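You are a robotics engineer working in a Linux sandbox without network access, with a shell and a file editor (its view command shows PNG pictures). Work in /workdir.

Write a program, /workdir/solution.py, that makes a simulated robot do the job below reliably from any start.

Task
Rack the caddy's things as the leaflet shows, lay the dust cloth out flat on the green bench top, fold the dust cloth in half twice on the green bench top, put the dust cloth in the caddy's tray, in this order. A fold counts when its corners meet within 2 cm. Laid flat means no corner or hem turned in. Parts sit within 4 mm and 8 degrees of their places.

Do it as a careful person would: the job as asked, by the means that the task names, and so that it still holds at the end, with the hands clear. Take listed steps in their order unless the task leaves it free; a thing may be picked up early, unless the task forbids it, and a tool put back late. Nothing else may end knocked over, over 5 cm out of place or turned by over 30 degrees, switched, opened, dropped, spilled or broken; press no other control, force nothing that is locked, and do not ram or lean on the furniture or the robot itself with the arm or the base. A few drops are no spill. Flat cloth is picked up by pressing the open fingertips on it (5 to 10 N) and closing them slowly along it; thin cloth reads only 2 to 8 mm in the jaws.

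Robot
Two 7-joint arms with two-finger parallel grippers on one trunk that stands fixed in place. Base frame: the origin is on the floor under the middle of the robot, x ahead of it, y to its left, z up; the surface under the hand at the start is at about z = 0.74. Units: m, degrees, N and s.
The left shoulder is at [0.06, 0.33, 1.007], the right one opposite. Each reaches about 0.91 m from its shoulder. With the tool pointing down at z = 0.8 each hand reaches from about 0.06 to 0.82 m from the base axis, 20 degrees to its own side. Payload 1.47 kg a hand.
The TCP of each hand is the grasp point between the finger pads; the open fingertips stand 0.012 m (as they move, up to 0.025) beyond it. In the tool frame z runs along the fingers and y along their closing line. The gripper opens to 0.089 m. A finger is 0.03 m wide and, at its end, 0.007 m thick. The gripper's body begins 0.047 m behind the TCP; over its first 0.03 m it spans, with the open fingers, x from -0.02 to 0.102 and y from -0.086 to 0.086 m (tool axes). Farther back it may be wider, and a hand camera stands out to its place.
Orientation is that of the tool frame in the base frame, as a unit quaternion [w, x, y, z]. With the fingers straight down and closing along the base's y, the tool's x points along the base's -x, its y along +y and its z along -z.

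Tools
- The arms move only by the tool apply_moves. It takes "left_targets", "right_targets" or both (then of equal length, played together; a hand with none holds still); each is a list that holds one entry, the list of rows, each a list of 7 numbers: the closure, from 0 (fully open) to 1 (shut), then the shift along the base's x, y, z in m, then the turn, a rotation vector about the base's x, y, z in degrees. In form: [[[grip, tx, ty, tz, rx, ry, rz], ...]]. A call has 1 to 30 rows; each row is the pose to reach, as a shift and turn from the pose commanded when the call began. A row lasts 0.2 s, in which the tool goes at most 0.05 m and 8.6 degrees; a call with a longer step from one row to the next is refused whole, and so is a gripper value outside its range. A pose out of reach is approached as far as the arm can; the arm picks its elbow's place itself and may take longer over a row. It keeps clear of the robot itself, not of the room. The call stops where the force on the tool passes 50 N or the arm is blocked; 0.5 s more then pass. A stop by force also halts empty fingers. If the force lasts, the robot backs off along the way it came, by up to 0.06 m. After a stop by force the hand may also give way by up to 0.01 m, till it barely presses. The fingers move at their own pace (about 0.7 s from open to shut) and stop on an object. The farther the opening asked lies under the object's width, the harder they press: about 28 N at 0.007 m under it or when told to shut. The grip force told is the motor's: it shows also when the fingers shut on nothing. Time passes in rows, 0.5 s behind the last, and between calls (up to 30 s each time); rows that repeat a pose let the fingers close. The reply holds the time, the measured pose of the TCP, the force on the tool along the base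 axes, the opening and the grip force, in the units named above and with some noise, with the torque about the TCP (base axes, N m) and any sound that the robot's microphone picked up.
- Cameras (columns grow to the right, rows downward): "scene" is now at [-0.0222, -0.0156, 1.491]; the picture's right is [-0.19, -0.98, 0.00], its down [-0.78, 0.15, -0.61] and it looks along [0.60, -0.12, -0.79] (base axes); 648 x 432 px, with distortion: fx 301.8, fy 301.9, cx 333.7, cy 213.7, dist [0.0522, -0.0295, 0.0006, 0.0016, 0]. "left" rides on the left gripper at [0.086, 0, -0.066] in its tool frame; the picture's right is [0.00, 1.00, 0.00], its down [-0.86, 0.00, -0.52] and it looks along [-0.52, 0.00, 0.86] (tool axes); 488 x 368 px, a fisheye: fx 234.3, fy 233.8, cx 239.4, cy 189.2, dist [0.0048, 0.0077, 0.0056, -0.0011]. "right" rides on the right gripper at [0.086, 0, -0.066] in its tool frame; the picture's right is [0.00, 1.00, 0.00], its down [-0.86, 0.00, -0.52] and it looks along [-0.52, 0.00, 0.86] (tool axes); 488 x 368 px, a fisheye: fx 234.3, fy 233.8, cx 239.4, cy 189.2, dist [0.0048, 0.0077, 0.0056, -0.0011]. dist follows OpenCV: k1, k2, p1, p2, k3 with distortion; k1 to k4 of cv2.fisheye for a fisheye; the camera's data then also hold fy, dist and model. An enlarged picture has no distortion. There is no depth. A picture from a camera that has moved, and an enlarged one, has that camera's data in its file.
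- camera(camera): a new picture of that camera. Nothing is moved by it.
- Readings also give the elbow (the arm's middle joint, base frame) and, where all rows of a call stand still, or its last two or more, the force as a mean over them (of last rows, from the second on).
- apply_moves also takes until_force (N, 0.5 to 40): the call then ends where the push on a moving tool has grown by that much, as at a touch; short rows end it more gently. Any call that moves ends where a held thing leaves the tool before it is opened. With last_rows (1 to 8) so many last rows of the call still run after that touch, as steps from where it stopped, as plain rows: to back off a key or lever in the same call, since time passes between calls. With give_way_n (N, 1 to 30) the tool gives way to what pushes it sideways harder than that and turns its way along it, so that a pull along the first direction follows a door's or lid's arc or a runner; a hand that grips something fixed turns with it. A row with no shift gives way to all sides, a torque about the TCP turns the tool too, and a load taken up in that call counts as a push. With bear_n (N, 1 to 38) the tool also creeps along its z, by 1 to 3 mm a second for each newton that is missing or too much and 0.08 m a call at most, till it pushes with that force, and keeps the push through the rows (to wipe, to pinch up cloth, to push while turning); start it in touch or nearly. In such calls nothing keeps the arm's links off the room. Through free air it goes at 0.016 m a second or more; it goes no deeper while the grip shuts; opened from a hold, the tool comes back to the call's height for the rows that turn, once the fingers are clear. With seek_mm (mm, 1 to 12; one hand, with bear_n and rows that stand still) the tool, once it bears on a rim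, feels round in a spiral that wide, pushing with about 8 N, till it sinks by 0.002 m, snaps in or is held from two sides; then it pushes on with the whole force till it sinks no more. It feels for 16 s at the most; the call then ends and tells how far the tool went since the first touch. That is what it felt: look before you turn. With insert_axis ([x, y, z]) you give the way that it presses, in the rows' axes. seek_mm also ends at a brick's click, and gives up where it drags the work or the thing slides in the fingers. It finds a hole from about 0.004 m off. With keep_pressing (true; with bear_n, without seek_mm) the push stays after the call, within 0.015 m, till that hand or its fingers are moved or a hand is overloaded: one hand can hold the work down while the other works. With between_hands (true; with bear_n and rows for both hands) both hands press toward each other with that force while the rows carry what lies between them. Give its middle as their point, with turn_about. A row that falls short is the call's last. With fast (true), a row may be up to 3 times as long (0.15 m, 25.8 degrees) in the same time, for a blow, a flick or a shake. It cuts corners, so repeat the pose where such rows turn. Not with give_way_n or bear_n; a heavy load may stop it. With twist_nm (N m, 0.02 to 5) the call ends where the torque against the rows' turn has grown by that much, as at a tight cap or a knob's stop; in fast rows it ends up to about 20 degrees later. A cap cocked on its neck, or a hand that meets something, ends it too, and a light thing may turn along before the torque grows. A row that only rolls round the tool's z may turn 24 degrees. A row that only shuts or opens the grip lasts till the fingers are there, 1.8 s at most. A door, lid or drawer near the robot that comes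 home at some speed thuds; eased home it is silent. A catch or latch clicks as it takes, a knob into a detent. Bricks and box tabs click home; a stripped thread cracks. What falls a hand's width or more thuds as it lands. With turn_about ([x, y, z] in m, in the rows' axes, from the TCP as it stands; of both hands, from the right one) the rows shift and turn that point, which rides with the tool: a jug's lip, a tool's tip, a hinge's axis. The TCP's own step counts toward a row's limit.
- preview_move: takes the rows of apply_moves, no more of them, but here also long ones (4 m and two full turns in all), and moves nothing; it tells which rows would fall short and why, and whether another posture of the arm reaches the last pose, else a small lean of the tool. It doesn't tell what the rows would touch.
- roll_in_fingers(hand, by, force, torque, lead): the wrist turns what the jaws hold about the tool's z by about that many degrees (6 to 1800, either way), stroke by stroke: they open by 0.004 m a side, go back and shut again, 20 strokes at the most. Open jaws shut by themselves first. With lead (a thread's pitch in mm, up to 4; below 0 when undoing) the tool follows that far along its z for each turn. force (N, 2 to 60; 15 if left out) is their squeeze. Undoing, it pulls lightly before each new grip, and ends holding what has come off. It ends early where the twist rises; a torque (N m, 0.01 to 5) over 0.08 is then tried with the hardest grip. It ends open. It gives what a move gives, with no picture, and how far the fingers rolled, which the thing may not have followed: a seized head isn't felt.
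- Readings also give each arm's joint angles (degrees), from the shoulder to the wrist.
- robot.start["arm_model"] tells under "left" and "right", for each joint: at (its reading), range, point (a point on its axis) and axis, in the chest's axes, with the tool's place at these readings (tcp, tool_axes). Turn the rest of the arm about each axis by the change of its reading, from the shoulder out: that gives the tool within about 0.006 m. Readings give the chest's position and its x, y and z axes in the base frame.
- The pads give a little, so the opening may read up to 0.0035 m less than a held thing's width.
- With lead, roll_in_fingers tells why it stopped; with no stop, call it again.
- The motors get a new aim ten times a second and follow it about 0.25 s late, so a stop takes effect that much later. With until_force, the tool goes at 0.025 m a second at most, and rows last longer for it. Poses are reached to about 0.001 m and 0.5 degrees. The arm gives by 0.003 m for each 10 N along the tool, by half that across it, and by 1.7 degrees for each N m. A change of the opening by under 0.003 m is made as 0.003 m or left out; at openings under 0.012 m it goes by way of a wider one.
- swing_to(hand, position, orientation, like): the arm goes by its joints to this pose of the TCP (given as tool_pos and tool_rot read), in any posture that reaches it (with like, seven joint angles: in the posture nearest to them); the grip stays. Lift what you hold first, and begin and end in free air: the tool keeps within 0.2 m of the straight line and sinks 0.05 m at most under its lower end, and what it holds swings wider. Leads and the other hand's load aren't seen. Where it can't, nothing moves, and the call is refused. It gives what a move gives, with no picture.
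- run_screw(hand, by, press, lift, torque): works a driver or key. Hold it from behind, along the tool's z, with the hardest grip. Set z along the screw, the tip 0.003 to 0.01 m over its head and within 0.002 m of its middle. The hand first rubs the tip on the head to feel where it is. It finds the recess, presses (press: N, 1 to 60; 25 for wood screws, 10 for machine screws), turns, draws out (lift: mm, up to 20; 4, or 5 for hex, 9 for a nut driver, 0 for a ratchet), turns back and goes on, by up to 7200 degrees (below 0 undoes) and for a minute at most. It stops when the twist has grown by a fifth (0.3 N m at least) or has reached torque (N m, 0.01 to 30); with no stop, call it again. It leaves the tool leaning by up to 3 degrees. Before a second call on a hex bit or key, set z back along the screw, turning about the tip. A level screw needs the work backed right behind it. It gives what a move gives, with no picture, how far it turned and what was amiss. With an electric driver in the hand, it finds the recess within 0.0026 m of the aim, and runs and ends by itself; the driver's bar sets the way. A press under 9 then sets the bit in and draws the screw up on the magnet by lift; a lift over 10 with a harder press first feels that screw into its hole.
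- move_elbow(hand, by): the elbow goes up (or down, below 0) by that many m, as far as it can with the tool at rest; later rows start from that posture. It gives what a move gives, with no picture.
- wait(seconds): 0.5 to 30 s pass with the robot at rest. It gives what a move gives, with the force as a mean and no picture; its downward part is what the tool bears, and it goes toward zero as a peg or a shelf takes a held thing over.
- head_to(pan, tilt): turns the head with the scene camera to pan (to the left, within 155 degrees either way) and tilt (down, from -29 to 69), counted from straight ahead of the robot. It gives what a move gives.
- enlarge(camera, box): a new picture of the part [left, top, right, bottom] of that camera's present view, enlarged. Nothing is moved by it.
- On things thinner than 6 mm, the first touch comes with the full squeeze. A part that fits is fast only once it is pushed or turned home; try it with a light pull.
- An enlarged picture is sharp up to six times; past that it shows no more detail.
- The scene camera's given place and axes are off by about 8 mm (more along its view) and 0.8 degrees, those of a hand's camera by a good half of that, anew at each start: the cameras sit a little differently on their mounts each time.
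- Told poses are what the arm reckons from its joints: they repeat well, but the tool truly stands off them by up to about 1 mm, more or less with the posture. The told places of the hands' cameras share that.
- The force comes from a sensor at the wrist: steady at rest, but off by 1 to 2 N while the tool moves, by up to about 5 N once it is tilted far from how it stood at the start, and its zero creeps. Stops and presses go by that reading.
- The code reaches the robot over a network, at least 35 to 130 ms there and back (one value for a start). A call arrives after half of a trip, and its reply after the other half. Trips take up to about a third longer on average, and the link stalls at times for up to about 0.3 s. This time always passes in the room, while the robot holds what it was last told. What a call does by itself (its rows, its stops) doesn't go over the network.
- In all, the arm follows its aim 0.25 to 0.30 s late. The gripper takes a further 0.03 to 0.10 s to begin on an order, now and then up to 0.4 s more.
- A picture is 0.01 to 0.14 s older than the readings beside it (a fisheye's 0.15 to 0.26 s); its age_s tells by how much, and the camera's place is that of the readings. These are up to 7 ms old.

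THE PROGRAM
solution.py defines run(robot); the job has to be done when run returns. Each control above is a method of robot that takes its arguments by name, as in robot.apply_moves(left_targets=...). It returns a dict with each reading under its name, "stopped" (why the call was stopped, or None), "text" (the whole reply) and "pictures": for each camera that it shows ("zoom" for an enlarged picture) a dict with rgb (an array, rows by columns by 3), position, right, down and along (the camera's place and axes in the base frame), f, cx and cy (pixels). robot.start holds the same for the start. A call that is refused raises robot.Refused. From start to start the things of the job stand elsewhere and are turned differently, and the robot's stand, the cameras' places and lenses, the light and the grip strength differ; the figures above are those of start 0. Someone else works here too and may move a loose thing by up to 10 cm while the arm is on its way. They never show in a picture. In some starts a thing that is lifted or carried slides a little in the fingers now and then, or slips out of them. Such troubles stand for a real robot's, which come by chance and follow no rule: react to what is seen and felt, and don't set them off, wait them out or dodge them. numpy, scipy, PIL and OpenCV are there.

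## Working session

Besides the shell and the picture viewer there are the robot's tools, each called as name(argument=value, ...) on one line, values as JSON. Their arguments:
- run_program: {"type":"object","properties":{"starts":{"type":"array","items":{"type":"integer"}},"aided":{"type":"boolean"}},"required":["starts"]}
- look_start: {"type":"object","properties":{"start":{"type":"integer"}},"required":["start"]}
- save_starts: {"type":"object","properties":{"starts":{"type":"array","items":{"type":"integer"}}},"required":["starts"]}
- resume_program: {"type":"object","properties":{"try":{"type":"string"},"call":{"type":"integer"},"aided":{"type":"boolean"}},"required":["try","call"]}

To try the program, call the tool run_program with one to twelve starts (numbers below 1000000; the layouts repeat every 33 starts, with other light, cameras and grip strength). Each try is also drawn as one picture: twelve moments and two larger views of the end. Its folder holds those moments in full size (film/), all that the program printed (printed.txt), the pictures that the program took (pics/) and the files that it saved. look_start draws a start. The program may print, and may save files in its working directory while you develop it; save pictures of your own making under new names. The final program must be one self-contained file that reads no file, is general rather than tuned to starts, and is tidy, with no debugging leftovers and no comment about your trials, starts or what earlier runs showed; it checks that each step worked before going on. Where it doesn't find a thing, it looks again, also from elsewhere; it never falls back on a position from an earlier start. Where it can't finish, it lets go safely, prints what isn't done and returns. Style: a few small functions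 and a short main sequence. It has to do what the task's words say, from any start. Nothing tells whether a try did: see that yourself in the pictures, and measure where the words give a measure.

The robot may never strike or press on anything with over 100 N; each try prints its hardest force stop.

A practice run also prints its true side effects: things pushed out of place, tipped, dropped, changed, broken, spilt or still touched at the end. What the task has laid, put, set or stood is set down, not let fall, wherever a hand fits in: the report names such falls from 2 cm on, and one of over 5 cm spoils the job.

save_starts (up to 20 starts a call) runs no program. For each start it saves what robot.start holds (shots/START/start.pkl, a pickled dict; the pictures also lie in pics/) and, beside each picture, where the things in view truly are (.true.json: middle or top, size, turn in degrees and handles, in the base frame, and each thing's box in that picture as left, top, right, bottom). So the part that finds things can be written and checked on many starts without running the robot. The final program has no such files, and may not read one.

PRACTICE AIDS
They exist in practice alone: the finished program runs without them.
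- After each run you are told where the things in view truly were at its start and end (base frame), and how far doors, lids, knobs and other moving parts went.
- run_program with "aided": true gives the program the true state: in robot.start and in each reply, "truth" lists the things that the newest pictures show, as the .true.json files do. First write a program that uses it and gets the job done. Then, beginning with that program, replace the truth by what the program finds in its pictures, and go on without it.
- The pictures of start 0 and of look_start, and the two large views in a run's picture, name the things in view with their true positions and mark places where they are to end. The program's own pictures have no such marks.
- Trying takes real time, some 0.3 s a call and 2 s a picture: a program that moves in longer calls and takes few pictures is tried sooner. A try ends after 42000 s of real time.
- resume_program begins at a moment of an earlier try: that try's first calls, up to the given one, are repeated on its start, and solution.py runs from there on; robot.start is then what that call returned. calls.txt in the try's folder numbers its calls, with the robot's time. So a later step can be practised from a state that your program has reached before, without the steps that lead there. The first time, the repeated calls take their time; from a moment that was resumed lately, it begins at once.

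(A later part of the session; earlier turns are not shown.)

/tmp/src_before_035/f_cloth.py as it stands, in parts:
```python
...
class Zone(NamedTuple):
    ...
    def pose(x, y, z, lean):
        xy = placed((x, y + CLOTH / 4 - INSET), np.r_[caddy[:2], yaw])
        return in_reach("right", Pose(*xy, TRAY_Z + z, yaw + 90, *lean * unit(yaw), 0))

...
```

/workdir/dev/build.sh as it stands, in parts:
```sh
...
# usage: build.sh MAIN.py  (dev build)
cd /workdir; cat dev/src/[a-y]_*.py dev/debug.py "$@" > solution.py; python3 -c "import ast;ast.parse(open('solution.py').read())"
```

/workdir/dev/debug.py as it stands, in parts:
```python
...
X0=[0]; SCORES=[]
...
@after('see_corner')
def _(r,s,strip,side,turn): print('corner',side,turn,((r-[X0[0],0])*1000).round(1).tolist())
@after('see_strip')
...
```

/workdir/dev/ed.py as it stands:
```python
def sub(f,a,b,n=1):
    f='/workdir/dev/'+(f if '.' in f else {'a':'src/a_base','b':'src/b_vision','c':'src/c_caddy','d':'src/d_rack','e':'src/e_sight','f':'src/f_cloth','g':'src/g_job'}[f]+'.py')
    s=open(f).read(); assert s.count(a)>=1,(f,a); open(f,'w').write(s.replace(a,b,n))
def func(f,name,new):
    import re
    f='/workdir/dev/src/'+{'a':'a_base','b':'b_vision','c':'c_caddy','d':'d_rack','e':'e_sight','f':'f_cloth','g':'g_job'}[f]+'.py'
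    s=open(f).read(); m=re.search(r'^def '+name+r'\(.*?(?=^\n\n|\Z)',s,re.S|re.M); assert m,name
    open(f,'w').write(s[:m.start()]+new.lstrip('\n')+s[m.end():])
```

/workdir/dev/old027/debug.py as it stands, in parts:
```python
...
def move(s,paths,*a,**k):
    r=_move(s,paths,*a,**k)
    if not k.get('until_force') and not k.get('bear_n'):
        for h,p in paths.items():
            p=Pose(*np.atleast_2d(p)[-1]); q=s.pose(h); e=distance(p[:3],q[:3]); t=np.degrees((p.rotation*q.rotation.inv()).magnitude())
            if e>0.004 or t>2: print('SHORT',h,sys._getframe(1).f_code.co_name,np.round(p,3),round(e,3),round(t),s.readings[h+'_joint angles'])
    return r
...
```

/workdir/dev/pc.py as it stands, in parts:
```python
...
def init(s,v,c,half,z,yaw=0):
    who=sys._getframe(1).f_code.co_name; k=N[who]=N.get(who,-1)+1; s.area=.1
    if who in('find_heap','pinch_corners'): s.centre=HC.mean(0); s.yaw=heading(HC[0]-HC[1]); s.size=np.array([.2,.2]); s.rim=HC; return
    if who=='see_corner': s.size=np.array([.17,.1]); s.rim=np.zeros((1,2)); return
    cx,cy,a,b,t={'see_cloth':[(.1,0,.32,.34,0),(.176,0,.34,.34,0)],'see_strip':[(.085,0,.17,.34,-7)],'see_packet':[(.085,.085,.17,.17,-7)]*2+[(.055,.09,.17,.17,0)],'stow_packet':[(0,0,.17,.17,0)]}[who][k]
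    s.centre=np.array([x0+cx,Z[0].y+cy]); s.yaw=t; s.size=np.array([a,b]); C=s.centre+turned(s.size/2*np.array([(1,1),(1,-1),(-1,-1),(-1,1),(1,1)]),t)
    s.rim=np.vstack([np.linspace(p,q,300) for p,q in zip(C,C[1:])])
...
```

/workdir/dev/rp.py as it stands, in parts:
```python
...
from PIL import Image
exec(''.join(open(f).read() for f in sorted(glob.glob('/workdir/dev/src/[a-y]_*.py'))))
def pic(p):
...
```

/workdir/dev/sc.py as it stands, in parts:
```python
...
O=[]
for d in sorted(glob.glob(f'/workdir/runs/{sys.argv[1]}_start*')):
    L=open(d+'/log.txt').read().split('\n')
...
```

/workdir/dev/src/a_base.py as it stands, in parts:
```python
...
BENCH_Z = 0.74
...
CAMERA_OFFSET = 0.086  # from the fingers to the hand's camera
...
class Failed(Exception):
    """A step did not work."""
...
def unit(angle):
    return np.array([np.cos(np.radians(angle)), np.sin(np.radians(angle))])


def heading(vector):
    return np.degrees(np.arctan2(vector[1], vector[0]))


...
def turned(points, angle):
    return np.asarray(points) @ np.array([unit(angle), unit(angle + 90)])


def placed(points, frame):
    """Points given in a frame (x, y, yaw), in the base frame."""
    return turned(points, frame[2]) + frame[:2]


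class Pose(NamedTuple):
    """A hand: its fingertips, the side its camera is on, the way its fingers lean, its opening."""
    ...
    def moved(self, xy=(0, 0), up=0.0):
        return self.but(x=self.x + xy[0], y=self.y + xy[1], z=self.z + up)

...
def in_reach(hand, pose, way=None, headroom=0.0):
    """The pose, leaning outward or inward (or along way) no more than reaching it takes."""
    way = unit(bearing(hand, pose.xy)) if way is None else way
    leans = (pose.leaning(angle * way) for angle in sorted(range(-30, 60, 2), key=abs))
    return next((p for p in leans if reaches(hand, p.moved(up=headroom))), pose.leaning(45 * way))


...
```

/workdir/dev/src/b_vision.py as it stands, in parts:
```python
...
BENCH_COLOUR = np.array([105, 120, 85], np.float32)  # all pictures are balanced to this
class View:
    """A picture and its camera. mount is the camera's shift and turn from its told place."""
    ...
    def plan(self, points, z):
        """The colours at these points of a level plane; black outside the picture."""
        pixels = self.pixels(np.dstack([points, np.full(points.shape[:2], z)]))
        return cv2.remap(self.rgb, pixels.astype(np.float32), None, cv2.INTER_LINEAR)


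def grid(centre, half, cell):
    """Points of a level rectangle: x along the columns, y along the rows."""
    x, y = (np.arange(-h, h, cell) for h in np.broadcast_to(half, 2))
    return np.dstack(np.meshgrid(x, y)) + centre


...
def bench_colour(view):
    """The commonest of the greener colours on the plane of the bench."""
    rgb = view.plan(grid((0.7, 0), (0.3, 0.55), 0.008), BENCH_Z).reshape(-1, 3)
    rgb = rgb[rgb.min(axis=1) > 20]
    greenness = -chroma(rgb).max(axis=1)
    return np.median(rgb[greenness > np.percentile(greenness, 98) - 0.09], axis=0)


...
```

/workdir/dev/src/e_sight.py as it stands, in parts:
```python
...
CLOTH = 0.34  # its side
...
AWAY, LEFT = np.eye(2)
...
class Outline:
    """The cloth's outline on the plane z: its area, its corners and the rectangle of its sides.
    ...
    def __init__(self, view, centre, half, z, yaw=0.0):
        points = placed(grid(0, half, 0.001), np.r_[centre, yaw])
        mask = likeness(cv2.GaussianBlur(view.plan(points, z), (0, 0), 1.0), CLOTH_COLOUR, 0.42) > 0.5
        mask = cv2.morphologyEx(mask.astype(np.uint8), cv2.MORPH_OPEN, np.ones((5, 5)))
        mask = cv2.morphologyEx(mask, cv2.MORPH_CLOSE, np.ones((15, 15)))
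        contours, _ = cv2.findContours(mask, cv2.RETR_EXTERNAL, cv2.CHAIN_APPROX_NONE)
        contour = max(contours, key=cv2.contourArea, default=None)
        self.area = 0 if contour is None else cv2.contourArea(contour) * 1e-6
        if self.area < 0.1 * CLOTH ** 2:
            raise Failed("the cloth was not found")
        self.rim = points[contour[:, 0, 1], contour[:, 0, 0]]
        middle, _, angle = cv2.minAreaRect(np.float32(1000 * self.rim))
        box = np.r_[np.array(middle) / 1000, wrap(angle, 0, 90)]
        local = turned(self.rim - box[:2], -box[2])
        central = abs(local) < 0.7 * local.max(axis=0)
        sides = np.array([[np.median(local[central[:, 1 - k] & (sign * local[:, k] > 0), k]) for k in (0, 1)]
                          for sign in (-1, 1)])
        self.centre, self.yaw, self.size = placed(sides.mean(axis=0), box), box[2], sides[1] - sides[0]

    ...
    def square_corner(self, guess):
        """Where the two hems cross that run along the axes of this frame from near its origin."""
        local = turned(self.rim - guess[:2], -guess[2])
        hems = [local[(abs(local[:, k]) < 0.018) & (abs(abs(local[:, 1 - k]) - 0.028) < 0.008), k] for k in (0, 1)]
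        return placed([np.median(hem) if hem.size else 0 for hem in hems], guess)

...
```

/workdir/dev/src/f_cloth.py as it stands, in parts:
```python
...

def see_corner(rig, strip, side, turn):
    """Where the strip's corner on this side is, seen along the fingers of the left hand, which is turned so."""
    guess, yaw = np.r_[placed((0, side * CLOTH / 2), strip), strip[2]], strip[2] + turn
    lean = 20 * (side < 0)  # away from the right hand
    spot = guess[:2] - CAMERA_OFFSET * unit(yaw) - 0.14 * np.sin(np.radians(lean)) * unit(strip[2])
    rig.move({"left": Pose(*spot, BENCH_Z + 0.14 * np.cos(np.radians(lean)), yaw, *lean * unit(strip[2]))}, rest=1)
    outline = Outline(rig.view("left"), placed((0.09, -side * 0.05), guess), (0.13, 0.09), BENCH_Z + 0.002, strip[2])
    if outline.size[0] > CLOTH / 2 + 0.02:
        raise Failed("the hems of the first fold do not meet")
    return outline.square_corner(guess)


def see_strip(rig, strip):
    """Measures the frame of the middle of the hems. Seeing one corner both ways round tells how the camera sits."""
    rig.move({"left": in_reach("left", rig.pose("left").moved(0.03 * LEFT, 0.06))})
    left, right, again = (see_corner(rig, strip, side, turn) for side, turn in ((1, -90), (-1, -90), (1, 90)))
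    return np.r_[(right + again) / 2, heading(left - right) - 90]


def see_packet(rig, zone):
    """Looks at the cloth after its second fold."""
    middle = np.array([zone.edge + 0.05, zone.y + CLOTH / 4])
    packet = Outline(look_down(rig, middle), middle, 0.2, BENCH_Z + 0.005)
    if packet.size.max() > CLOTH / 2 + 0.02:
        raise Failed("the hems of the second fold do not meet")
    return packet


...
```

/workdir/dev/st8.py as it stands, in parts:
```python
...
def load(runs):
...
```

run_program(starts=[1089,1091,1093,1096,1099,1101,1103,1105,1108,1111,1116,1121], aided=true)

```text
start 1089: the program ran to its end; ended at 506 s after 260 calls; force stops 0; side effects: none; picture: runs/051_start1089/film.png
truly, at the start (base frame, m): blue tester pot middle [0.452, -0.427, 0.774], turned -7.0 degrees; green tester pot middle [0.47, -0.282, 0.774], turned -7.0 degrees; red tester pot middle [0.615, -0.301, 0.774], turned -7.0 degrees; roller sleeve middle [0.606, -0.373, 0.796], turned -97.0 degrees; roller sleeve middle [0.597, -0.445, 0.796], turned -97.0 degrees; yellow edging tape middle [0.538, -0.324, 0.758], turned -97.0 degrees; purple edging tape middle [0.528, -0.404, 0.758], turned -97.0 degrees; sanding sponge middle [0.461, -0.355, 0.783], turned 173.0 degrees; dust cloth middle [0.606, 0.198, 0.757], its own corners [[0.7, 0.322, 0.745], [0.493, 0.284, 0.745], [0.498, 0.08, 0.755], [0.723, 0.114, 0.745]], 43% lying open; green bench top top [0.721, -0.12, 0.74], turned -90.0 degrees; caddy's tray top [0.533, -0.364, 0.746], turned -97.0 degrees; cloth tray middle [0.607, 0.196, 0.748], turned -81.0 degrees; paint caddy middle [0.59, -0.371, 0.775], turned -97.0 degrees
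truly, at the end (base frame, m): blue tester pot middle [0.688, -0.317, 0.774], turned 65.0 degrees; green tester pot middle [0.677, -0.388, 0.774], turned 76.0 degrees; red tester pot middle [0.667, -0.459, 0.774], turned 74.0 degrees; roller sleeve middle [0.746, -0.307, 0.816], turned -99.0 degrees; roller sleeve middle [0.72, -0.485, 0.816], turned -99.0 degrees; yellow edging tape middle [0.739, -0.361, 0.778], turned -126.0 degrees; purple edging tape middle [0.739, -0.36, 0.802], turned -102.0 degrees; sanding sponge middle [0.728, -0.426, 0.783], turned 82.0 degrees; dust cloth middle [0.529, -0.349, 0.755], its own corners [[0.455, -0.27, 0.747], [0.455, -0.279, 0.75], [0.466, -0.275, 0.75], [0.475, -0.272, 0.752]], 23% lying open; green bench top top [0.721, -0.12, 0.74], turned -90.0 degrees; caddy's tray top [0.533, -0.366, 0.746], turned -98.0 degrees

start 1091: the program ran to its end; ended at 432 s after 225 calls; force stops 0; side effects: none; picture: runs/051_start1091/film.png
truly, at the start (base frame, m): blue tester pot middle [0.77, -0.356, 0.774], turned 174.0 degrees; green tester pot middle [0.755, -0.501, 0.774], turned 174.0 degrees; red tester pot middle [0.61, -0.487, 0.774], turned 174.0 degrees; roller sleeve middle [0.617, -0.414, 0.796], turned 84.0 degrees; roller sleeve middle [0.625, -0.342, 0.796], turned 84.0 degrees; yellow edging tape middle [0.686, -0.461, 0.758], turned 84.0 degrees; purple edging tape middle [0.694, -0.382, 0.758], turned 84.0 degrees; sanding sponge middle [0.763, -0.429, 0.783], turned -6.0 degrees; dust cloth middle [0.575, 0.127, 0.757], its own corners [[0.709, 0.208, 0.745], [0.502, 0.249, 0.745], [0.431, 0.059, 0.755], [0.652, 0.006, 0.745]], 43% lying open; green bench top top [0.721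, -0.12, 0.74], turned -90.0 degrees; caddy's tray top [0.69, -0.421, 0.746], turned 84.0 degrees; cloth tray middle [0.575, 0.125, 0.748], turned -103.0 degrees
truly, at the end (base frame, m): blue tester pot middle [0.506, -0.604, 0.774], turned -99.0 degrees; green tester pot middle [0.515, -0.533, 0.774], turned -111.0 degrees; red tester pot middle [0.521, -0.461, 0.774], turned -133.0 degrees; roller sleeve middle [0.466, -0.438, 0.816], turned 80.0 degrees; roller sleeve middle [0.449, -0.618, 0.816], turned 81.0 degrees; yellow edging tape middle [0.454, -0.563, 0.778], turned 52.0 degrees; purple edging tape middle [0.454, -0.563, 0.802], turned 70.0 degrees; sanding sponge middle [0.461, -0.497, 0.783], turned 85.0 degrees; dust cloth middle [0.473, -0.185, 0.743], its own corners [[0.416, 0.001, 0.741], [0.411, -0.012, 0.743], [0.374, -0.343, 0.747], [0.378, -0.338, 0.739]], 52% lying open; green bench top top [0.721, -0.12, 0.74], turned -90.0 degrees; caddy's tray top [0.66, -0.547, 0.746], turned 85.0 degrees

start 1093: the program ran to its end; ended at 545 s after 277 calls; force stops 0; side effects: none; picture: runs/051_start1093/film.png
truly, at the start (base frame, m): blue tester pot middle [0.593, -0.114, 0.774], turned -105.0 degrees; green tester pot middle [0.734, -0.152, 0.774], turned -105.0 degrees; red tester pot middle [0.695, -0.293, 0.774], turned -105.0 degrees; roller sleeve middle [0.625, -0.274, 0.796], turned 165.0 degrees; roller sleeve middle [0.554, -0.255, 0.796], turned 165.0 degrees; yellow edging tape middle [0.683, -0.214, 0.758], turned 165.0 degrees; purple edging tape middle [0.605, -0.193, 0.758], turned 165.0 degrees; sanding sponge middle [0.663, -0.133, 0.783], turned 75.0 degrees; dust cloth middle [0.607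, 0.275, 0.757], its own corners [[0.651, 0.425, 0.745], [0.471, 0.315, 0.745], [0.547, 0.126, 0.755], [0.746, 0.238, 0.745]], 43% lying open; green bench top top [0.721, -0.02, 0.74], turned -90.0 degrees; caddy's tray top [0.644, -0.204, 0.746], turned 165.0 degrees; cloth tray middle [0.608, 0.273, 0.748], turned -60.0 degrees
truly, at the end (base frame, m): blue tester pot middle [0.674, -0.37, 0.774], turned -20.0 degrees; green tester pot middle [0.607, -0.351, 0.774], turned -32.0 degrees; red tester pot middle [0.537, -0.331, 0.774], turned -66.0 degrees; roller sleeve middle [0.505, -0.379, 0.816], turned 165.0 degrees; roller sleeve middle [0.676, -0.428, 0.816], turned 163.0 degrees; yellow edging tape middle [0.624, -0.415, 0.778], turned 135.0 degrees; purple edging tape middle [0.624, -0.415, 0.802], turned 150.0 degrees; sanding sponge middle [0.563, -0.397, 0.783], turned -16.0 degrees; dust cloth middle [0.64, -0.198, 0.756], its own corners [[0.588, -0.103, 0.747], [0.586, -0.111, 0.749], [0.586, -0.109, 0.75], [0.594, -0.108, 0.752]], 24% lying open; green bench top top [0.721, -0.02, 0.74], turned -90.0 degrees; caddy's tray top [0.646, -0.208, 0.746], turned 164.0 degrees

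start 1096: the program ran to its end; ended at 493 s after 265 calls; force stops 0; side effects: none; picture: runs/051_start1096/film.png
truly, at the start (base frame, m): blue tester pot middle [0.424, -0.289, 0.774], turned -80.0 degrees; green tester pot middle [0.568, -0.265, 0.774], turned -80.0 degrees; red tester pot middle [0.592, -0.409, 0.774], turned -80.0 degrees; roller sleeve middle [0.52, -0.421, 0.796], turned -170.0 degrees; roller sleeve middle [0.448, -0.433, 0.796], turned -170.0 degrees; yellow edging tape middle [0.547, -0.342, 0.758], turned -170.0 degrees; purple edging tape middle [0.468, -0.355, 0.758], turned -170.0 degrees; sanding sponge middle [0.496, -0.277, 0.783], turned 100.0 degrees; dust cloth middle [0.6, 0.289, 0.757], its own corners [[0.718, 0.391, 0.745], [0.507, 0.397, 0.745], [0.469, 0.197, 0.755], [0.697, 0.183, 0.745]], 42% lying open; green bench top top [0.671, -0.02, 0.74], turned -90.0 degrees; caddy's tray top [0.508, -0.349, 0.746], turned -170.0 degrees; paint caddy middle [0.517, -0.405, 0.775], turned -170.0 degrees; cloth tray middle [0.6, 0.287, 0.748], turned -93.0 degrees; leaflet middle [0.808, -0.07, 0.873], turned -95.0 degrees
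truly, at the end (base frame, m): blue tester pot middle [0.601, -0.491, 0.774], turned 7.0 degrees; green tester pot middle [0.531, -0.502, 0.774], turned -1.0 degrees; red tester pot middle [0.46, -0.513, 0.774], turned -37.0 degrees; roller sleeve middle [0.451, -0.571, 0.816], turned -171.0 degrees; roller sleeve middle [0.627, -0.542, 0.816], turned -173.0 degrees; yellow edging tape middle [0.574, -0.553, 0.778], turned 161.0 degrees; purple edging tape middle [0.574, -0.552, 0.802], turned -177.0 degrees; sanding sponge middle [0.511, -0.563, 0.783], turned 9.0 degrees; dust cloth middle [0.506, -0.354, 0.754], its own corners [[0.412, -0.296, 0.747], [0.414, -0.309, 0.749], [0.415, -0.287, 0.747], [0.422, -0.293, 0.75]], 24% lying open; green bench top top [0.671, -0.02, 0.74], turned -90.0 degrees; caddy's tray top [0.507, -0.356, 0.746], turned -171.0 degrees

start 1099: the program ran to its end; ended at 407 s after 206 calls; force stops 0; side effects: none; picture: runs/051_start1099/film.png
truly, at the start (base frame, m): blue tester pot middle [0.452, -0.516, 0.774], turned -1.0 degrees; green tester pot middle [0.454, -0.37, 0.774], turned -1.0 degrees; red tester pot middle [0.6, -0.372, 0.774], turned -1.0 degrees; roller sleeve middle [0.599, -0.445, 0.796], turned -91.0 degrees; roller sleeve middle [0.598, -0.518, 0.796], turned -91.0 degrees; yellow edging tape middle [0.527, -0.404, 0.758], turned -91.0 degrees; purple edging tape middle [0.525, -0.484, 0.758], turned -91.0 degrees; sanding sponge middle [0.453, -0.443, 0.783], turned 179.0 degrees; dust cloth middle [0.587, 0.28, 0.757], its own corners [[0.711, 0.375, 0.745], [0.501, 0.392, 0.745], [0.452, 0.195, 0.755], [0.678, 0.169, 0.745]], 42% lying open; green bench top top [0.721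, -0.02, 0.74], turned -90.0 degrees; caddy's tray top [0.526, -0.444, 0.746], turned -91.0 degrees; paint caddy middle [0.583, -0.445, 0.775], turned -91.0 degrees; cloth tray middle [0.587, 0.278, 0.748], turned -96.0 degrees
truly, at the end (base frame, m): blue tester pot middle [0.662, -0.379, 0.774], turned -83.0 degrees; green tester pot middle [0.661, -0.451, 0.774], turned -84.0 degrees; red tester pot middle [0.66, -0.523, 0.774], turned -23.0 degrees; roller sleeve middle [0.719, -0.361, 0.816], turned -94.0 degrees; roller sleeve middle [0.714, -0.541, 0.816], turned -93.0 degrees; yellow edging tape middle [0.718, -0.415, 0.778], turned -43.0 degrees; purple edging tape middle [0.719, -0.416, 0.802], turned -72.0 degrees; sanding sponge middle [0.716, -0.481, 0.783], turned -92.0 degrees; dust cloth middle [0.472, -0.044, 0.742], its own corners [[0.414, 0.144, 0.741], [0.413, 0.134, 0.743], [0.371, -0.199, 0.736], [0.372, -0.195, 0.734]], 52% lying open; green bench top top [0.721, -0.02, 0.74], turned -90.0 degrees; caddy's tray top [0.514, -0.446, 0.746], turned -92.0 degrees

start 1101: the program ran to its end; ended at 514 s after 259 calls; force stops 0; side effects: none; picture: runs/051_start1101/film.png
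truly, at the start (base frame, m): blue tester pot middle [0.621, -0.763, 0.774], turned 63.0 degrees; green tester pot middle [0.491, -0.697, 0.774], turned 63.0 degrees; red tester pot middle [0.556, -0.567, 0.774], turned 63.0 degrees; roller sleeve middle [0.621, -0.599, 0.796], turned -27.0 degrees; roller sleeve middle [0.687, -0.632, 0.796], turned -27.0 degrees; yellow edging tape middle [0.553, -0.647, 0.758], turned -27.0 degrees; purple edging tape middle [0.625, -0.683, 0.758], turned -27.0 degrees; sanding sponge middle [0.556, -0.73, 0.783], turned -117.0 degrees; dust cloth middle [0.605, 0.166, 0.757], its own corners [[0.709, 0.282, 0.745], [0.499, 0.261, 0.745], [0.487, 0.057, 0.755], [0.714, 0.072, 0.745]], 42% lying open; green bench top top [0.721, -0.12, 0.74], turned -90.0 degrees; caddy's tray top [0.589, -0.665, 0.746], turned -27.0 degrees; cloth tray middle [0.605, 0.163, 0.748], turned -85.0 degrees; leaflet middle [0.867, -0.013, 0.873], turned -91.0 degrees; paint caddy middle [0.614, -0.614, 0.775], turned -27.0 degrees
truly, at the end (base frame, m): blue tester pot middle [0.585, -0.503, 0.774], turned -21.0 degrees; green tester pot middle [0.65, -0.535, 0.774], turned -18.0 degrees; red tester pot middle [0.714, -0.568, 0.774], turned 41.0 degrees; roller sleeve middle [0.595, -0.444, 0.816], turned -27.0 degrees; roller sleeve middle [0.755, -0.526, 0.816], turned -28.0 degrees; yellow edging tape middle [0.643, -0.468, 0.778], turned 22.0 degrees; purple edging tape middle [0.643, -0.469, 0.802], turned -7.0 degrees; sanding sponge middle [0.702, -0.497, 0.783], turned -27.0 degrees; dust cloth middle [0.57, -0.658, 0.757], its own corners [[0.564, -0.56, 0.747], [0.551, -0.563, 0.749], [0.553, -0.555, 0.751], [0.555, -0.56, 0.754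]], 22% lying open; green bench top top [0.721, -0.12, 0.74], turned -90.0 degrees; caddy's tray top [0.584, -0.667, 0.746], turned -27.0 degrees

start 1103: the program ran to its end; ended at 375 s after 200 calls; force stops 0; side effects: none; picture: runs/051_start1103/film.png
truly, at the start (base frame, m): blue tester pot middle [0.634, -0.597, 0.774], turned 94.0 degrees; green tester pot middle [0.488, -0.607, 0.774], turned 94.0 degrees; red tester pot middle [0.478, -0.462, 0.774], turned 94.0 degrees; roller sleeve middle [0.551, -0.457, 0.796], turned 4.0 degrees; roller sleeve middle [0.624, -0.452, 0.796], turned 4.0 degrees; yellow edging tape middle [0.516, -0.532, 0.758], turned 4.0 degrees; purple edging tape middle [0.596, -0.527, 0.758], turned 4.0 degrees; sanding sponge middle [0.561, -0.602, 0.783], turned -86.0 degrees; dust cloth middle [0.44, 0.289, 0.757], its own corners [[0.544, 0.405, 0.745], [0.335, 0.383, 0.745], [0.323, 0.18, 0.755], [0.55, 0.196, 0.745]], 43% lying open; green bench top top [0.571, 0.03, 0.74], turned -90.0 degrees; caddy's tray top [0.556, -0.53, 0.746], turned 4.0 degrees; leaflet middle [0.72, 0.08, 0.873], turned -94.0 degrees; paint caddy middle [0.552, -0.473, 0.775], turned 4.0 degrees; cloth tray middle [0.441, 0.286, 0.748], turned -85.0 degrees
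truly, at the end (base frame, m): blue tester pot middle [0.475, -0.388, 0.774], turned 2.0 degrees; green tester pot middle [0.547, -0.384, 0.774], turned 12.0 degrees; red tester pot middle [0.619, -0.379, 0.774], turned 72.0 degrees; roller sleeve middle [0.452, -0.333, 0.816], turned 2.0 degrees; roller sleeve middle [0.633, -0.321, 0.816], turned 2.0 degrees; yellow edging tape middle [0.506, -0.329, 0.778], turned 53.0 degrees; purple edging tape middle [0.507, -0.33, 0.802], turned 23.0 degrees; sanding sponge middle [0.572, -0.326, 0.783], turned 4.0 degrees; dust cloth middle [0.319, -0.046, 0.742], its own corners [[0.26, 0.142, 0.741], [0.259, 0.132, 0.743], [0.221, -0.201, 0.733], [0.222, -0.197, 0.731]], 52% lying open; green bench top top [0.571, 0.03, 0.74], turned -90.0 degrees; caddy's tray top [0.556, -0.53, 0.746], turned 4.0 degrees

start 1105: the program ran to its end; ended at 383 s after 201 calls; force stops 0; side effects: none; picture: runs/051_start1105/film.png
truly, at the start (base frame, m): blue tester pot middle [0.531, -0.4, 0.774], turned -81.0 degrees; green tester pot middle [0.676, -0.377, 0.774], turned -81.0 degrees; red tester pot middle [0.699, -0.521, 0.774], turned -81.0 degrees; roller sleeve middle [0.627, -0.533, 0.796], turned -171.0 degrees; roller sleeve middle [0.554, -0.544, 0.796], turned -171.0 degrees; yellow edging tape middle [0.655, -0.454, 0.758], turned -171.0 degrees; purple edging tape middle [0.575, -0.467, 0.758], turned -171.0 degrees; sanding sponge middle [0.603, -0.389, 0.783], turned 99.0 degrees; dust cloth middle [0.597, 0.217, 0.757], its own corners [[0.739, 0.282, 0.745], [0.537, 0.345, 0.745], [0.446, 0.163, 0.755], [0.661, 0.088, 0.745]], 43% lying open; green bench top top [0.721, -0.12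, 0.74], turned -90.0 degrees; caddy's tray top [0.615, -0.461, 0.746], turned -171.0 degrees; cloth tray middle [0.596, 0.214, 0.748], turned -109.0 degrees; paint caddy middle [0.624, -0.517, 0.775], turned -171.0 degrees
truly, at the end (base frame, m): blue tester pot middle [0.645, -0.596, 0.774], turned 6.0 degrees; green tester pot middle [0.575, -0.606, 0.774], turned -3.0 degrees; red tester pot middle [0.503, -0.616, 0.774], turned -33.0 degrees; roller sleeve middle [0.671, -0.647, 0.816], turned -171.0 degrees; roller sleeve middle [0.493, -0.675, 0.816], turned -172.0 degrees; yellow edging tape middle [0.619, -0.656, 0.778], turned 161.0 degrees; purple edging tape middle [0.618, -0.656, 0.802], turned -177.0 degrees; sanding sponge middle [0.553, -0.666, 0.783], turned 9.0 degrees; dust cloth middle [0.474, -0.1, 0.743], its own corners [[0.422, 0.085, 0.741], [0.414, 0.078, 0.743], [0.376, -0.256, 0.738], [0.378, -0.252, 0.736]], 52% lying open; green bench top top [0.721, -0.12, 0.74], turned -90.0 degrees; caddy's tray top [0.55, -0.461, 0.746], turned -171.0 degrees

start 1108: the program ran to its end; ended at 384 s after 198 calls; force stops 0; side effects: none; picture: runs/051_start1108/film.png
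truly, at the start (base frame, m): blue tester pot middle [0.523, -0.328, 0.774], turned -118.0 degrees; green tester pot middle [0.652, -0.396, 0.774], turned -118.0 degrees; red tester pot middle [0.584, -0.525, 0.774], turned -118.0 degrees; roller sleeve middle [0.52, -0.491, 0.796], turned 152.0 degrees; roller sleeve middle [0.455, -0.457, 0.796], turned 152.0 degrees; yellow edging tape middle [0.589, -0.445, 0.758], turned 152.0 degrees; purple edging tape middle [0.518, -0.408, 0.758], turned 152.0 degrees; sanding sponge middle [0.588, -0.362, 0.783], turned 62.0 degrees; dust cloth middle [0.611, 0.32, 0.757], its own corners [[0.735, 0.415, 0.745], [0.525, 0.434, 0.745], [0.475, 0.236, 0.755], [0.701, 0.208, 0.745]], 43% lying open; green bench top top [0.771, -0.02, 0.74], turned -90.0 degrees; caddy's tray top [0.554, -0.427, 0.746], turned 152.0 degrees; paint caddy middle [0.527, -0.477, 0.775], turned 152.0 degrees
truly, at the end (base frame, m): blue tester pot middle [0.548, -0.589, 0.774], turned -22.0 degrees; green tester pot middle [0.485, -0.557, 0.774], turned -35.0 degrees; red tester pot middle [0.421, -0.521, 0.774], turned -74.0 degrees; roller sleeve middle [0.538, -0.648, 0.816], turned 149.0 degrees; roller sleeve middle [0.379, -0.564, 0.816], turned 153.0 degrees; yellow edging tape middle [0.491, -0.623, 0.778], turned 123.0 degrees; purple edging tape middle [0.491, -0.623, 0.802], turned 144.0 degrees; sanding sponge middle [0.431, -0.593, 0.783], turned -28.0 degrees; dust cloth middle [0.521, -0.045, 0.742], its own corners [[0.462, 0.141, 0.741], [0.459, 0.131, 0.743], [0.424, -0.2, 0.734], [0.429, -0.199, 0.732]], 52% lying open; green bench top top [0.771, -0.02, 0.74], turned -90.0 degrees; caddy's tray top [0.554, -0.427,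 0.746], turned 152.0 degrees

start 1111: the program ran to its end; ended at 416 s after 224 calls; force stops 0; side effects: none; picture: runs/051_start1111/film.png
truly, at the start (base frame, m): blue tester pot middle [0.574, -0.645, 0.774], turned 54.0 degrees; green tester pot middle [0.455, -0.56, 0.774], turned 54.0 degrees; red tester pot middle [0.54, -0.441, 0.774], turned 54.0 degrees; roller sleeve middle [0.6, -0.484, 0.796], turned -36.0 degrees; roller sleeve middle [0.659, -0.526, 0.796], turned -36.0 degrees; yellow edging tape middle [0.524, -0.52, 0.758], turned -36.0 degrees; purple edging tape middle [0.59, -0.566, 0.758], turned -36.0 degrees; sanding sponge middle [0.514, -0.602, 0.783], turned -126.0 degrees; dust cloth middle [0.645, 0.242, 0.757], its own corners [[0.751, 0.356, 0.745], [0.541, 0.339, 0.745], [0.525, 0.135, 0.755], [0.753, 0.147, 0.745]], 43% lying open; green bench top top [0.771, -0.02, 0.74], turned -90.0 degrees; caddy's tray top [0.557, -0.543, 0.746], turned -36.0 degrees
truly, at the end (base frame, m): blue tester pot middle [0.576, -0.384, 0.774], turned -37.0 degrees; green tester pot middle [0.633, -0.425, 0.774], turned -28.0 degrees; red tester pot middle [0.692, -0.468, 0.774], turned 27.0 degrees; roller sleeve middle [0.592, -0.327, 0.816], turned -38.0 degrees; roller sleeve middle [0.738, -0.433, 0.816], turned -38.0 degrees; yellow edging tape middle [0.638, -0.359, 0.778], turned 12.0 degrees; purple edging tape middle [0.637, -0.36, 0.802], turned -18.0 degrees; sanding sponge middle [0.691, -0.399, 0.783], turned -37.0 degrees; dust cloth middle [0.523, -0.068, 0.742], its own corners [[0.467, 0.119, 0.741], [0.465, 0.112, 0.743], [0.423, -0.221, 0.739], [0.424, -0.22, 0.736]], 52% lying open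; green bench top top [0.771, -0.02, 0.74], turned -90.0 degrees; caddy's tray top [0.546, -0.544, 0.746], turned -36.0 degrees

start 1116: the program ran to its end; ended at 402 s after 202 calls; force stops 0; side effects: none; picture: runs/051_start1116/film.png
truly, at the start (base frame, m): blue tester pot middle [0.552, -0.232, 0.774], turned -120.0 degrees; green tester pot middle [0.679, -0.304, 0.774], turned -120.0 degrees; red tester pot middle [0.607, -0.431, 0.774], turned -120.0 degrees; roller sleeve middle [0.543, -0.395, 0.796], turned 150.0 degrees; roller sleeve middle [0.48, -0.359, 0.796], turned 150.0 degrees; yellow edging tape middle [0.614, -0.351, 0.758], turned 150.0 degrees; purple edging tape middle [0.544, -0.311, 0.758], turned 150.0 degrees; sanding sponge middle [0.615, -0.268, 0.783], turned 60.0 degrees; dust cloth middle [0.653, 0.314, 0.757], its own corners [[0.779, 0.406, 0.745], [0.569, 0.428, 0.745], [0.516, 0.231, 0.755], [0.742, 0.2, 0.745]], 43% lying open; green bench top top [0.671, -0.02, 0.74], turned -90.0 degrees; caddy's tray top [0.579, -0.331, 0.746], turned 150.0 degrees; paint caddy middle [0.551, -0.381, 0.775], turned 150.0 degrees
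truly, at the end (base frame, m): blue tester pot middle [0.565, -0.541, 0.774], turned -30.0 degrees; green tester pot middle [0.502, -0.505, 0.774], turned -41.0 degrees; red tester pot middle [0.439, -0.469, 0.774], turned -75.0 degrees; roller sleeve middle [0.396, -0.508, 0.816], turned 150.0 degrees; roller sleeve middle [0.552, -0.599, 0.816], turned 150.0 degrees; yellow edging tape middle [0.505, -0.572, 0.778], turned 123.0 degrees; purple edging tape middle [0.505, -0.572, 0.802], turned 146.0 degrees; sanding sponge middle [0.448, -0.538, 0.783], turned -30.0 degrees; dust cloth middle [0.419, 0.002, 0.742], its own corners [[0.362, 0.19, 0.741], [0.361, 0.181, 0.743], [0.32, -0.153, 0.733], [0.321, -0.149, 0.731]], 52% lying open; green bench top top [0.671, -0.02, 0.74], turned -90.0 degrees; caddy's tray top [0.576, -0.379, 0.746], turned 150.0 degrees

start 1121: the program ran to its end; ended at 367 s after 200 calls; force stops 0; side effects: none; picture: runs/051_start1121/film.png
truly, at the start (base frame, m): blue tester pot middle [0.469, -0.366, 0.774], turned -74.0 degrees; green tester pot middle [0.61, -0.325, 0.774], turned -74.0 degrees; red tester pot middle [0.651, -0.465, 0.774], turned -74.0 degrees; roller sleeve middle [0.58, -0.485, 0.796], turned -164.0 degrees; roller sleeve middle [0.51, -0.506, 0.796], turned -164.0 degrees; yellow edging tape middle [0.599, -0.404, 0.758], turned -164.0 degrees; purple edging tape middle [0.521, -0.427, 0.758], turned -164.0 degrees; sanding sponge middle [0.54, -0.345, 0.783], turned 106.0 degrees; dust cloth middle [0.523, 0.187, 0.757], its own corners [[0.638, 0.293, 0.745], [0.427, 0.291, 0.745], [0.396, 0.09, 0.755], [0.624, 0.084, 0.745]], 43% lying open; green bench top top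 [0.671, -0.12, 0.74], turned -90.0 degrees; caddy's tray top [0.56, -0.415, 0.746], turned -164.0 degrees; cloth tray middle [0.523, 0.185, 0.748], turned -91.0 degrees; leaflet middle [0.827, -0.034, 0.873], turned -96.0 degrees; paint caddy middle [0.576, -0.47, 0.775], turned -164.0 degrees
truly, at the end (base frame, m): blue tester pot middle [0.675, -0.624, 0.774], turned 18.0 degrees; green tester pot middle [0.607, -0.645, 0.774], turned 11.0 degrees; red tester pot middle [0.536, -0.668, 0.774], turned -27.0 degrees; roller sleeve middle [0.536, -0.726, 0.816], turned -162.0 degrees; roller sleeve middle [0.709, -0.673, 0.816], turned -160.0 degrees; yellow edging tape middle [0.657, -0.689, 0.778], turned 168.0 degrees; purple edging tape middle [0.656, -0.69, 0.802], turned -171.0 degrees; sanding sponge middle [0.593, -0.708, 0.783], turned 17.0 degrees; dust cloth middle [0.421, -0.139, 0.742], its own corners [[0.364, 0.049, 0.741], [0.363, 0.041, 0.743], [0.324, -0.29, 0.735], [0.324, -0.291, 0.733]], 52% lying open; green bench top top [0.671, -0.12, 0.74], turned -90.0 degrees; caddy's tray top [0.563, -0.506, 0.746], turned -163.0 degrees
```

```bash
cd /workdir; for d in runs/051_*; do echo "$(basename $d) $(grep -E '^corner|FAILED|^Stopped' $d/log.txt | cut -c1-90 | tr '\n' ';')"; done; cat > dev/l.py <<'E'
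import cv2,numpy as np,glob
T=[]
for s in (1091,1099,1089):
    P=sorted(glob.glob(f'/workdir/runs/051_start{s}/pics/*_left.png'))[1:4]
    T.append(np.hstack([cv2.resize(cv2.imread(p),(390,294)) for p in P]+[np.zeros((294,390,3),np.uint8)]*(3-len(P))))
cv2.imwrite('/tmp/b.png',np.vstack(T))
E
rm -f /tmp/b.png; dev/py l.py
```

```text
051_start1089 corner 1 -90 [20.0, 56.0];corner -1 -90 [-35.7, -282.7];corner 1 90 [13.6, 53.3];
051_start1091 corner 1 -90 [14.2, -0.4];FAILED in see_corner the hems of the first fold do not meet;Stopped, because the hems of the first fold do not meet. Not done: fold it twice, put it i;
051_start1093 corner 1 -90 [18.8, 107.2];corner -1 -90 [-22.7, -230.3];corner 1 90 [14.6, 105.7];
051_start1096 corner 1 -90 [19.9, 145.1];corner -1 -90 [-27.1, -196.7];corner 1 90 [12.0, 138.0];
051_start1099 corner 1 -90 [16.3, 140.4];FAILED in see_corner the hems of the first fold do not meet;Stopped, because the hems of the first fold do not meet. Not done: fold it twice, put it i;
051_start1101 corner 1 -90 [17.0, 33.1];corner -1 -90 [-30.5, -308.6];corner 1 90 [12.4, 36.7];
051_start1103 FAILED in see_corner the cloth was not found;Stopped, because the cloth was not found. Not done: fold it twice, put it in the tray, sli;
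051_start1105 FAILED in see_corner the cloth was not found;Stopped, because the cloth was not found. Not done: fold it twice, put it in the tray, sli;
051_start1108 FAILED in see_corner the cloth was not found;Stopped, because the cloth was not found. Not done: fold it twice, put it in the tray, sli;
051_start1111 FAILED in see_corner the cloth was not found;Stopped, because the cloth was not found. Not done: fold it twice, put it in the tray, sli;
051_start1116 FAILED in see_corner the cloth was not found;Stopped, because the cloth was not found. Not done: fold it twice, put it in the tray, sli;
051_start1121 FAILED in see_corner the cloth was not found;Stopped, because the cloth was not found. Not done: fold it twice, put it in the tray, sli;
```

View /tmp/b.png

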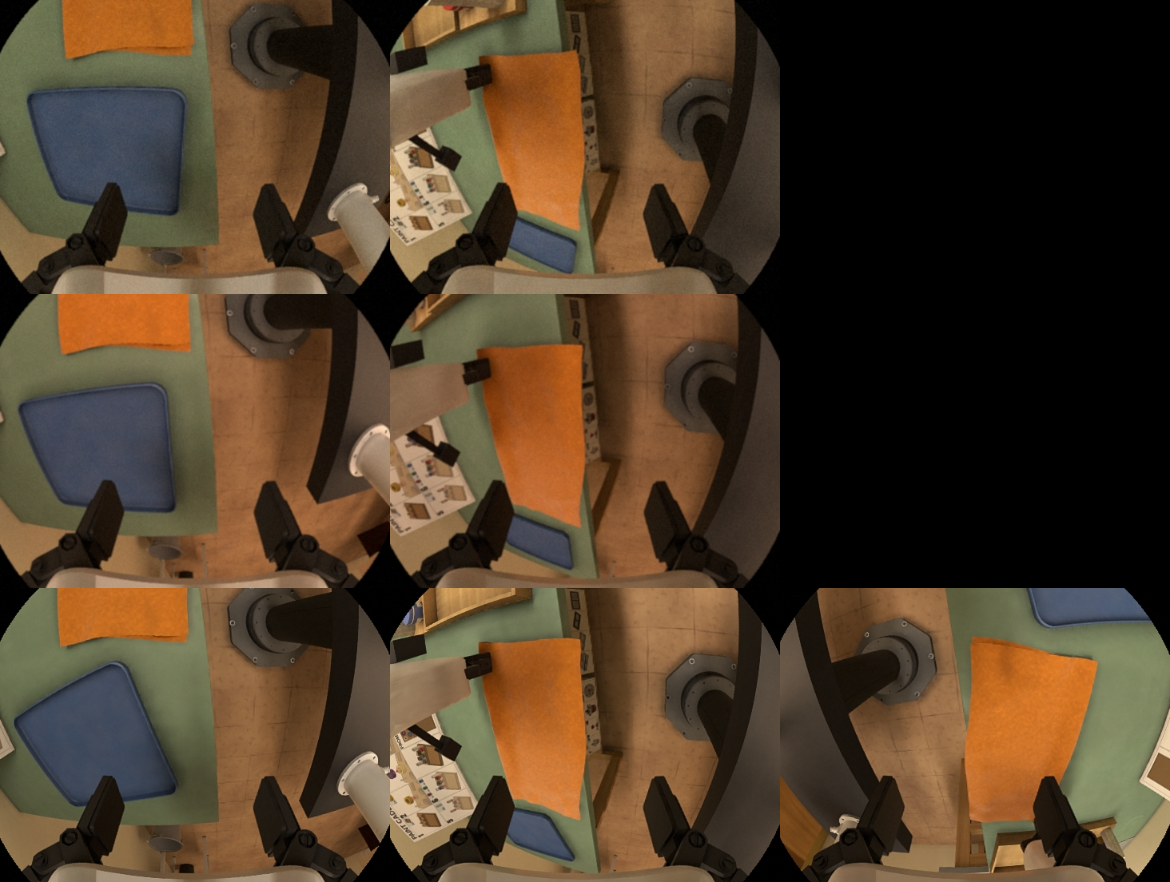

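```bash
cd /workdir/dev; cat > l.py <<'E'
from ed import *
s=open('src/f_cloth.py').read()
a=s.index('def see_corner('); b=s.index('def see_packet(')
s=s[:a]+'''def see_corner(rig, strip, side, turn):
    """Looks at the strip's corner on this side from close by, with the left hand turned so; gives it and the view."""
    guess, yaw = np.r_[placed((0, side * CLOTH / 2), strip), strip[2]], strip[2] + turn
    lean = 20 * (side < 0)  # away from the right hand
    up, back = 0.14 * unit(lean)
    spot = placed((-back, 0), guess) - CAMERA_OFFSET * unit(yaw)
    rig.move({"left": Pose(*spot, BENCH_Z + up, yaw, *lean * unit(strip[2]))}, rest=1)
    view = rig.view("left")
    return Outline(view, guess[:2], 0.045, BENCH_Z + 0.002, strip[2]).square_corner(guess), view


def see_strip(rig, strip):
    """Measures the frame of the middle of the hems. The camera's error cancels between looks turned both ways."""
    rig.move({"left": in_reach("left", rig.pose("left").moved(0.03 * LEFT, 0.06))})
    (left, _), (right, _), (again, view) = (see_corner(rig, strip, *way) for way in ((1, -90), (-1, -90), (1, 90)))
    if Outline(view, placed((0.09, 0.12), strip), (0.13, 0.09), BENCH_Z + 0.004, strip[2]).size[0] > CLOTH / 2 + 0.02:
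        raise Failed("the hems of the first fold do not meet")
    return np.r_[(right + again) / 2, heading(left - right) - 90]


'''+s[b:]
open('src/f_cloth.py','w').write(s)
sub('e','''if self.area < 0.1 * CLOTH ** 2:''','''if self.area < 0.1 * min(CLOTH ** 2, mask.size * 1e-6):''')
s=open('debug.py').read().replace("print('corner',side,turn,((r-[X0[0],0])","print('corner',side,turn,((r[0]-[X0[0],0])")
open('debug.py','w').write(s)
s=open('pc.py').read().replace("if who=='see_corner':","if who in('see_corner','see_strip'):")
open('pc.py','w').write(s)
E
python3 l.py; cat > tc.py <<'E'
import cv2,numpy as np,glob,sys,json,re
exec(''.join(open(f).read() for f in sorted(glob.glob('/workdir/dev/src/[a-y]_*.py'))))
T=[]
for d in sorted(glob.glob(f'/workdir/runs/{sys.argv[1]}_start*')):
    L=open(d+'/log.txt').read().split('\n')
    z=[l for l in L if l.startswith('zone')][0].split(); e,y,x0=float(z[1]),float(z[2]),float(z[4])
    strip=np.r_[placed((-.148,0),(e+.138,y,-7)),-7]; o=[]; gain=None
    for p,side in zip(sorted(glob.glob(d+'/pics/*_left.png'))[1:4],(1,-1,1)):
        J=json.load(open(p[:-3]+'json')); J['rgb']=cv2.imread(p)[...,::-1]
        v=View(J,np.zeros(6)); gain=BENCH_COLOUR/bench_colour(v) if gain is None else gain; v.rgb*=gain
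        guess=np.r_[placed((0,side*CLOTH/2),strip),strip[2]]
        O=Outline(v,guess[:2],.045,BENCH_Z+.002,strip[2]); c=O.square_corner(guess)
        o.append((turned(c-guess[:2],7)*1000).round(1).tolist())
        pts=placed(grid(0,.045,.0005),guess); im=np.ascontiguousarray(np.clip(v.plan(pts,.742),0,255).astype(np.uint8)[...,::-1])
        px=lambda q:((turned(q-guess[:2],7)+.045)*2000).astype(int)
        for q in px(O.rim): im[min(q[1],179),min(q[0],179)]=255
        cv2.circle(im,tuple(map(int,px(c))),3,(255,0,0),-1); T.append(cv2.putText(im,d[-4:],(4,16),0,.5,(255,255,255),1))
    if len(o)==3: o.append(round(1000*Outline(v,placed((.09,.12),strip),(.13,.09),.744,-7).size[0]))
    print(d[-4:],o,gain.round(2))
while len(T)%8: T.append(T[0]*0)
cv2.imwrite('/tmp/b.png',np.vstack([np.hstack(T[k:k+8]) for k in range(0,len(T),8)]))
E
rm -f /tmp/b.png; ./py tc.py 051; grep -h "^strip\|peek" ../runs/051_*/log.txt | cut -c1-130
```

```text
1089 [[6.0, 2.0], [-8.0, -1.0], [0.0, -1.5], 169] [1.18 1.29 1.29]
1091 [[1.0, 3.0], [-9.0, 1.0]] [1.12 1.23 1.26]
1093 [[5.0, 0.0], [5.0, 0.0], [1.0, -2.0], 165] [1.12 1.2  1.15]
1096 [[5.0, 9.0], [0.0, 4.0], [-2.0, 1.0], 161] [1.15 1.23 1.19]
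1099 [[3.0, 4.0], [-10.0, 1.0]] [1.1  1.3  1.33]
1101 [[5.0, 2.0], [-0.5, -3.0], [0.0, 5.0], 171] [0.98 1.1  1.1 ]
1103 [[-1.0, -2.0]] [1.23 1.36 1.37]
1105 [[-1.0, -7.0]] [1.16 1.3  1.31]
1108 [[-3.0, -3.0]] [0.93 1.04 1.1 ]
1111 [[-2.0, -12.0]] [0.97 1.07 1.09]
1116 [[1.0, -1.0]] [1.06 1.12 1.05]
1121 [[1.0, -6.0]] [1.05 1.15 1.12]
strip [-0.011  -0.1147 -9.3373] guess [-0.0069 -0.114  -7.    ] corners [0 0]
  peek true [[19, 58, 1], [15, 50, 2], [-26, -283, -1], [-22, -282, -2]] top 0.768 open 0.51 spread 344
strip [-0.004  -0.0623 -7.    ] guess [-0.0069 -0.061  -7.    ] corners [0 0]
  peek true [[17, 111, 1], [15, 103, 3], [-22, -231, 1], [-19, -228, 0]] top 0.768 open 0.5 spread 344
strip [-0.0076 -0.0294 -7.8303] guess [-0.0069 -0.032  -7.    ] corners [0 0]
  peek true [[16, 146, 1], [13, 133, 3], [-30, -199, -3], [-28, -193, -5]] top 0.768 open 0.51 spread 348
strip [-0.009  -0.1359 -7.9133] guess [-0.0089 -0.137  -7.    ] corners [0 0]
  peek true [[15, 38, 1], [12, 28, 3], [-31, -305, -4], [-29, -300, -7]] top 0.768 open 0.51 spread 346
```

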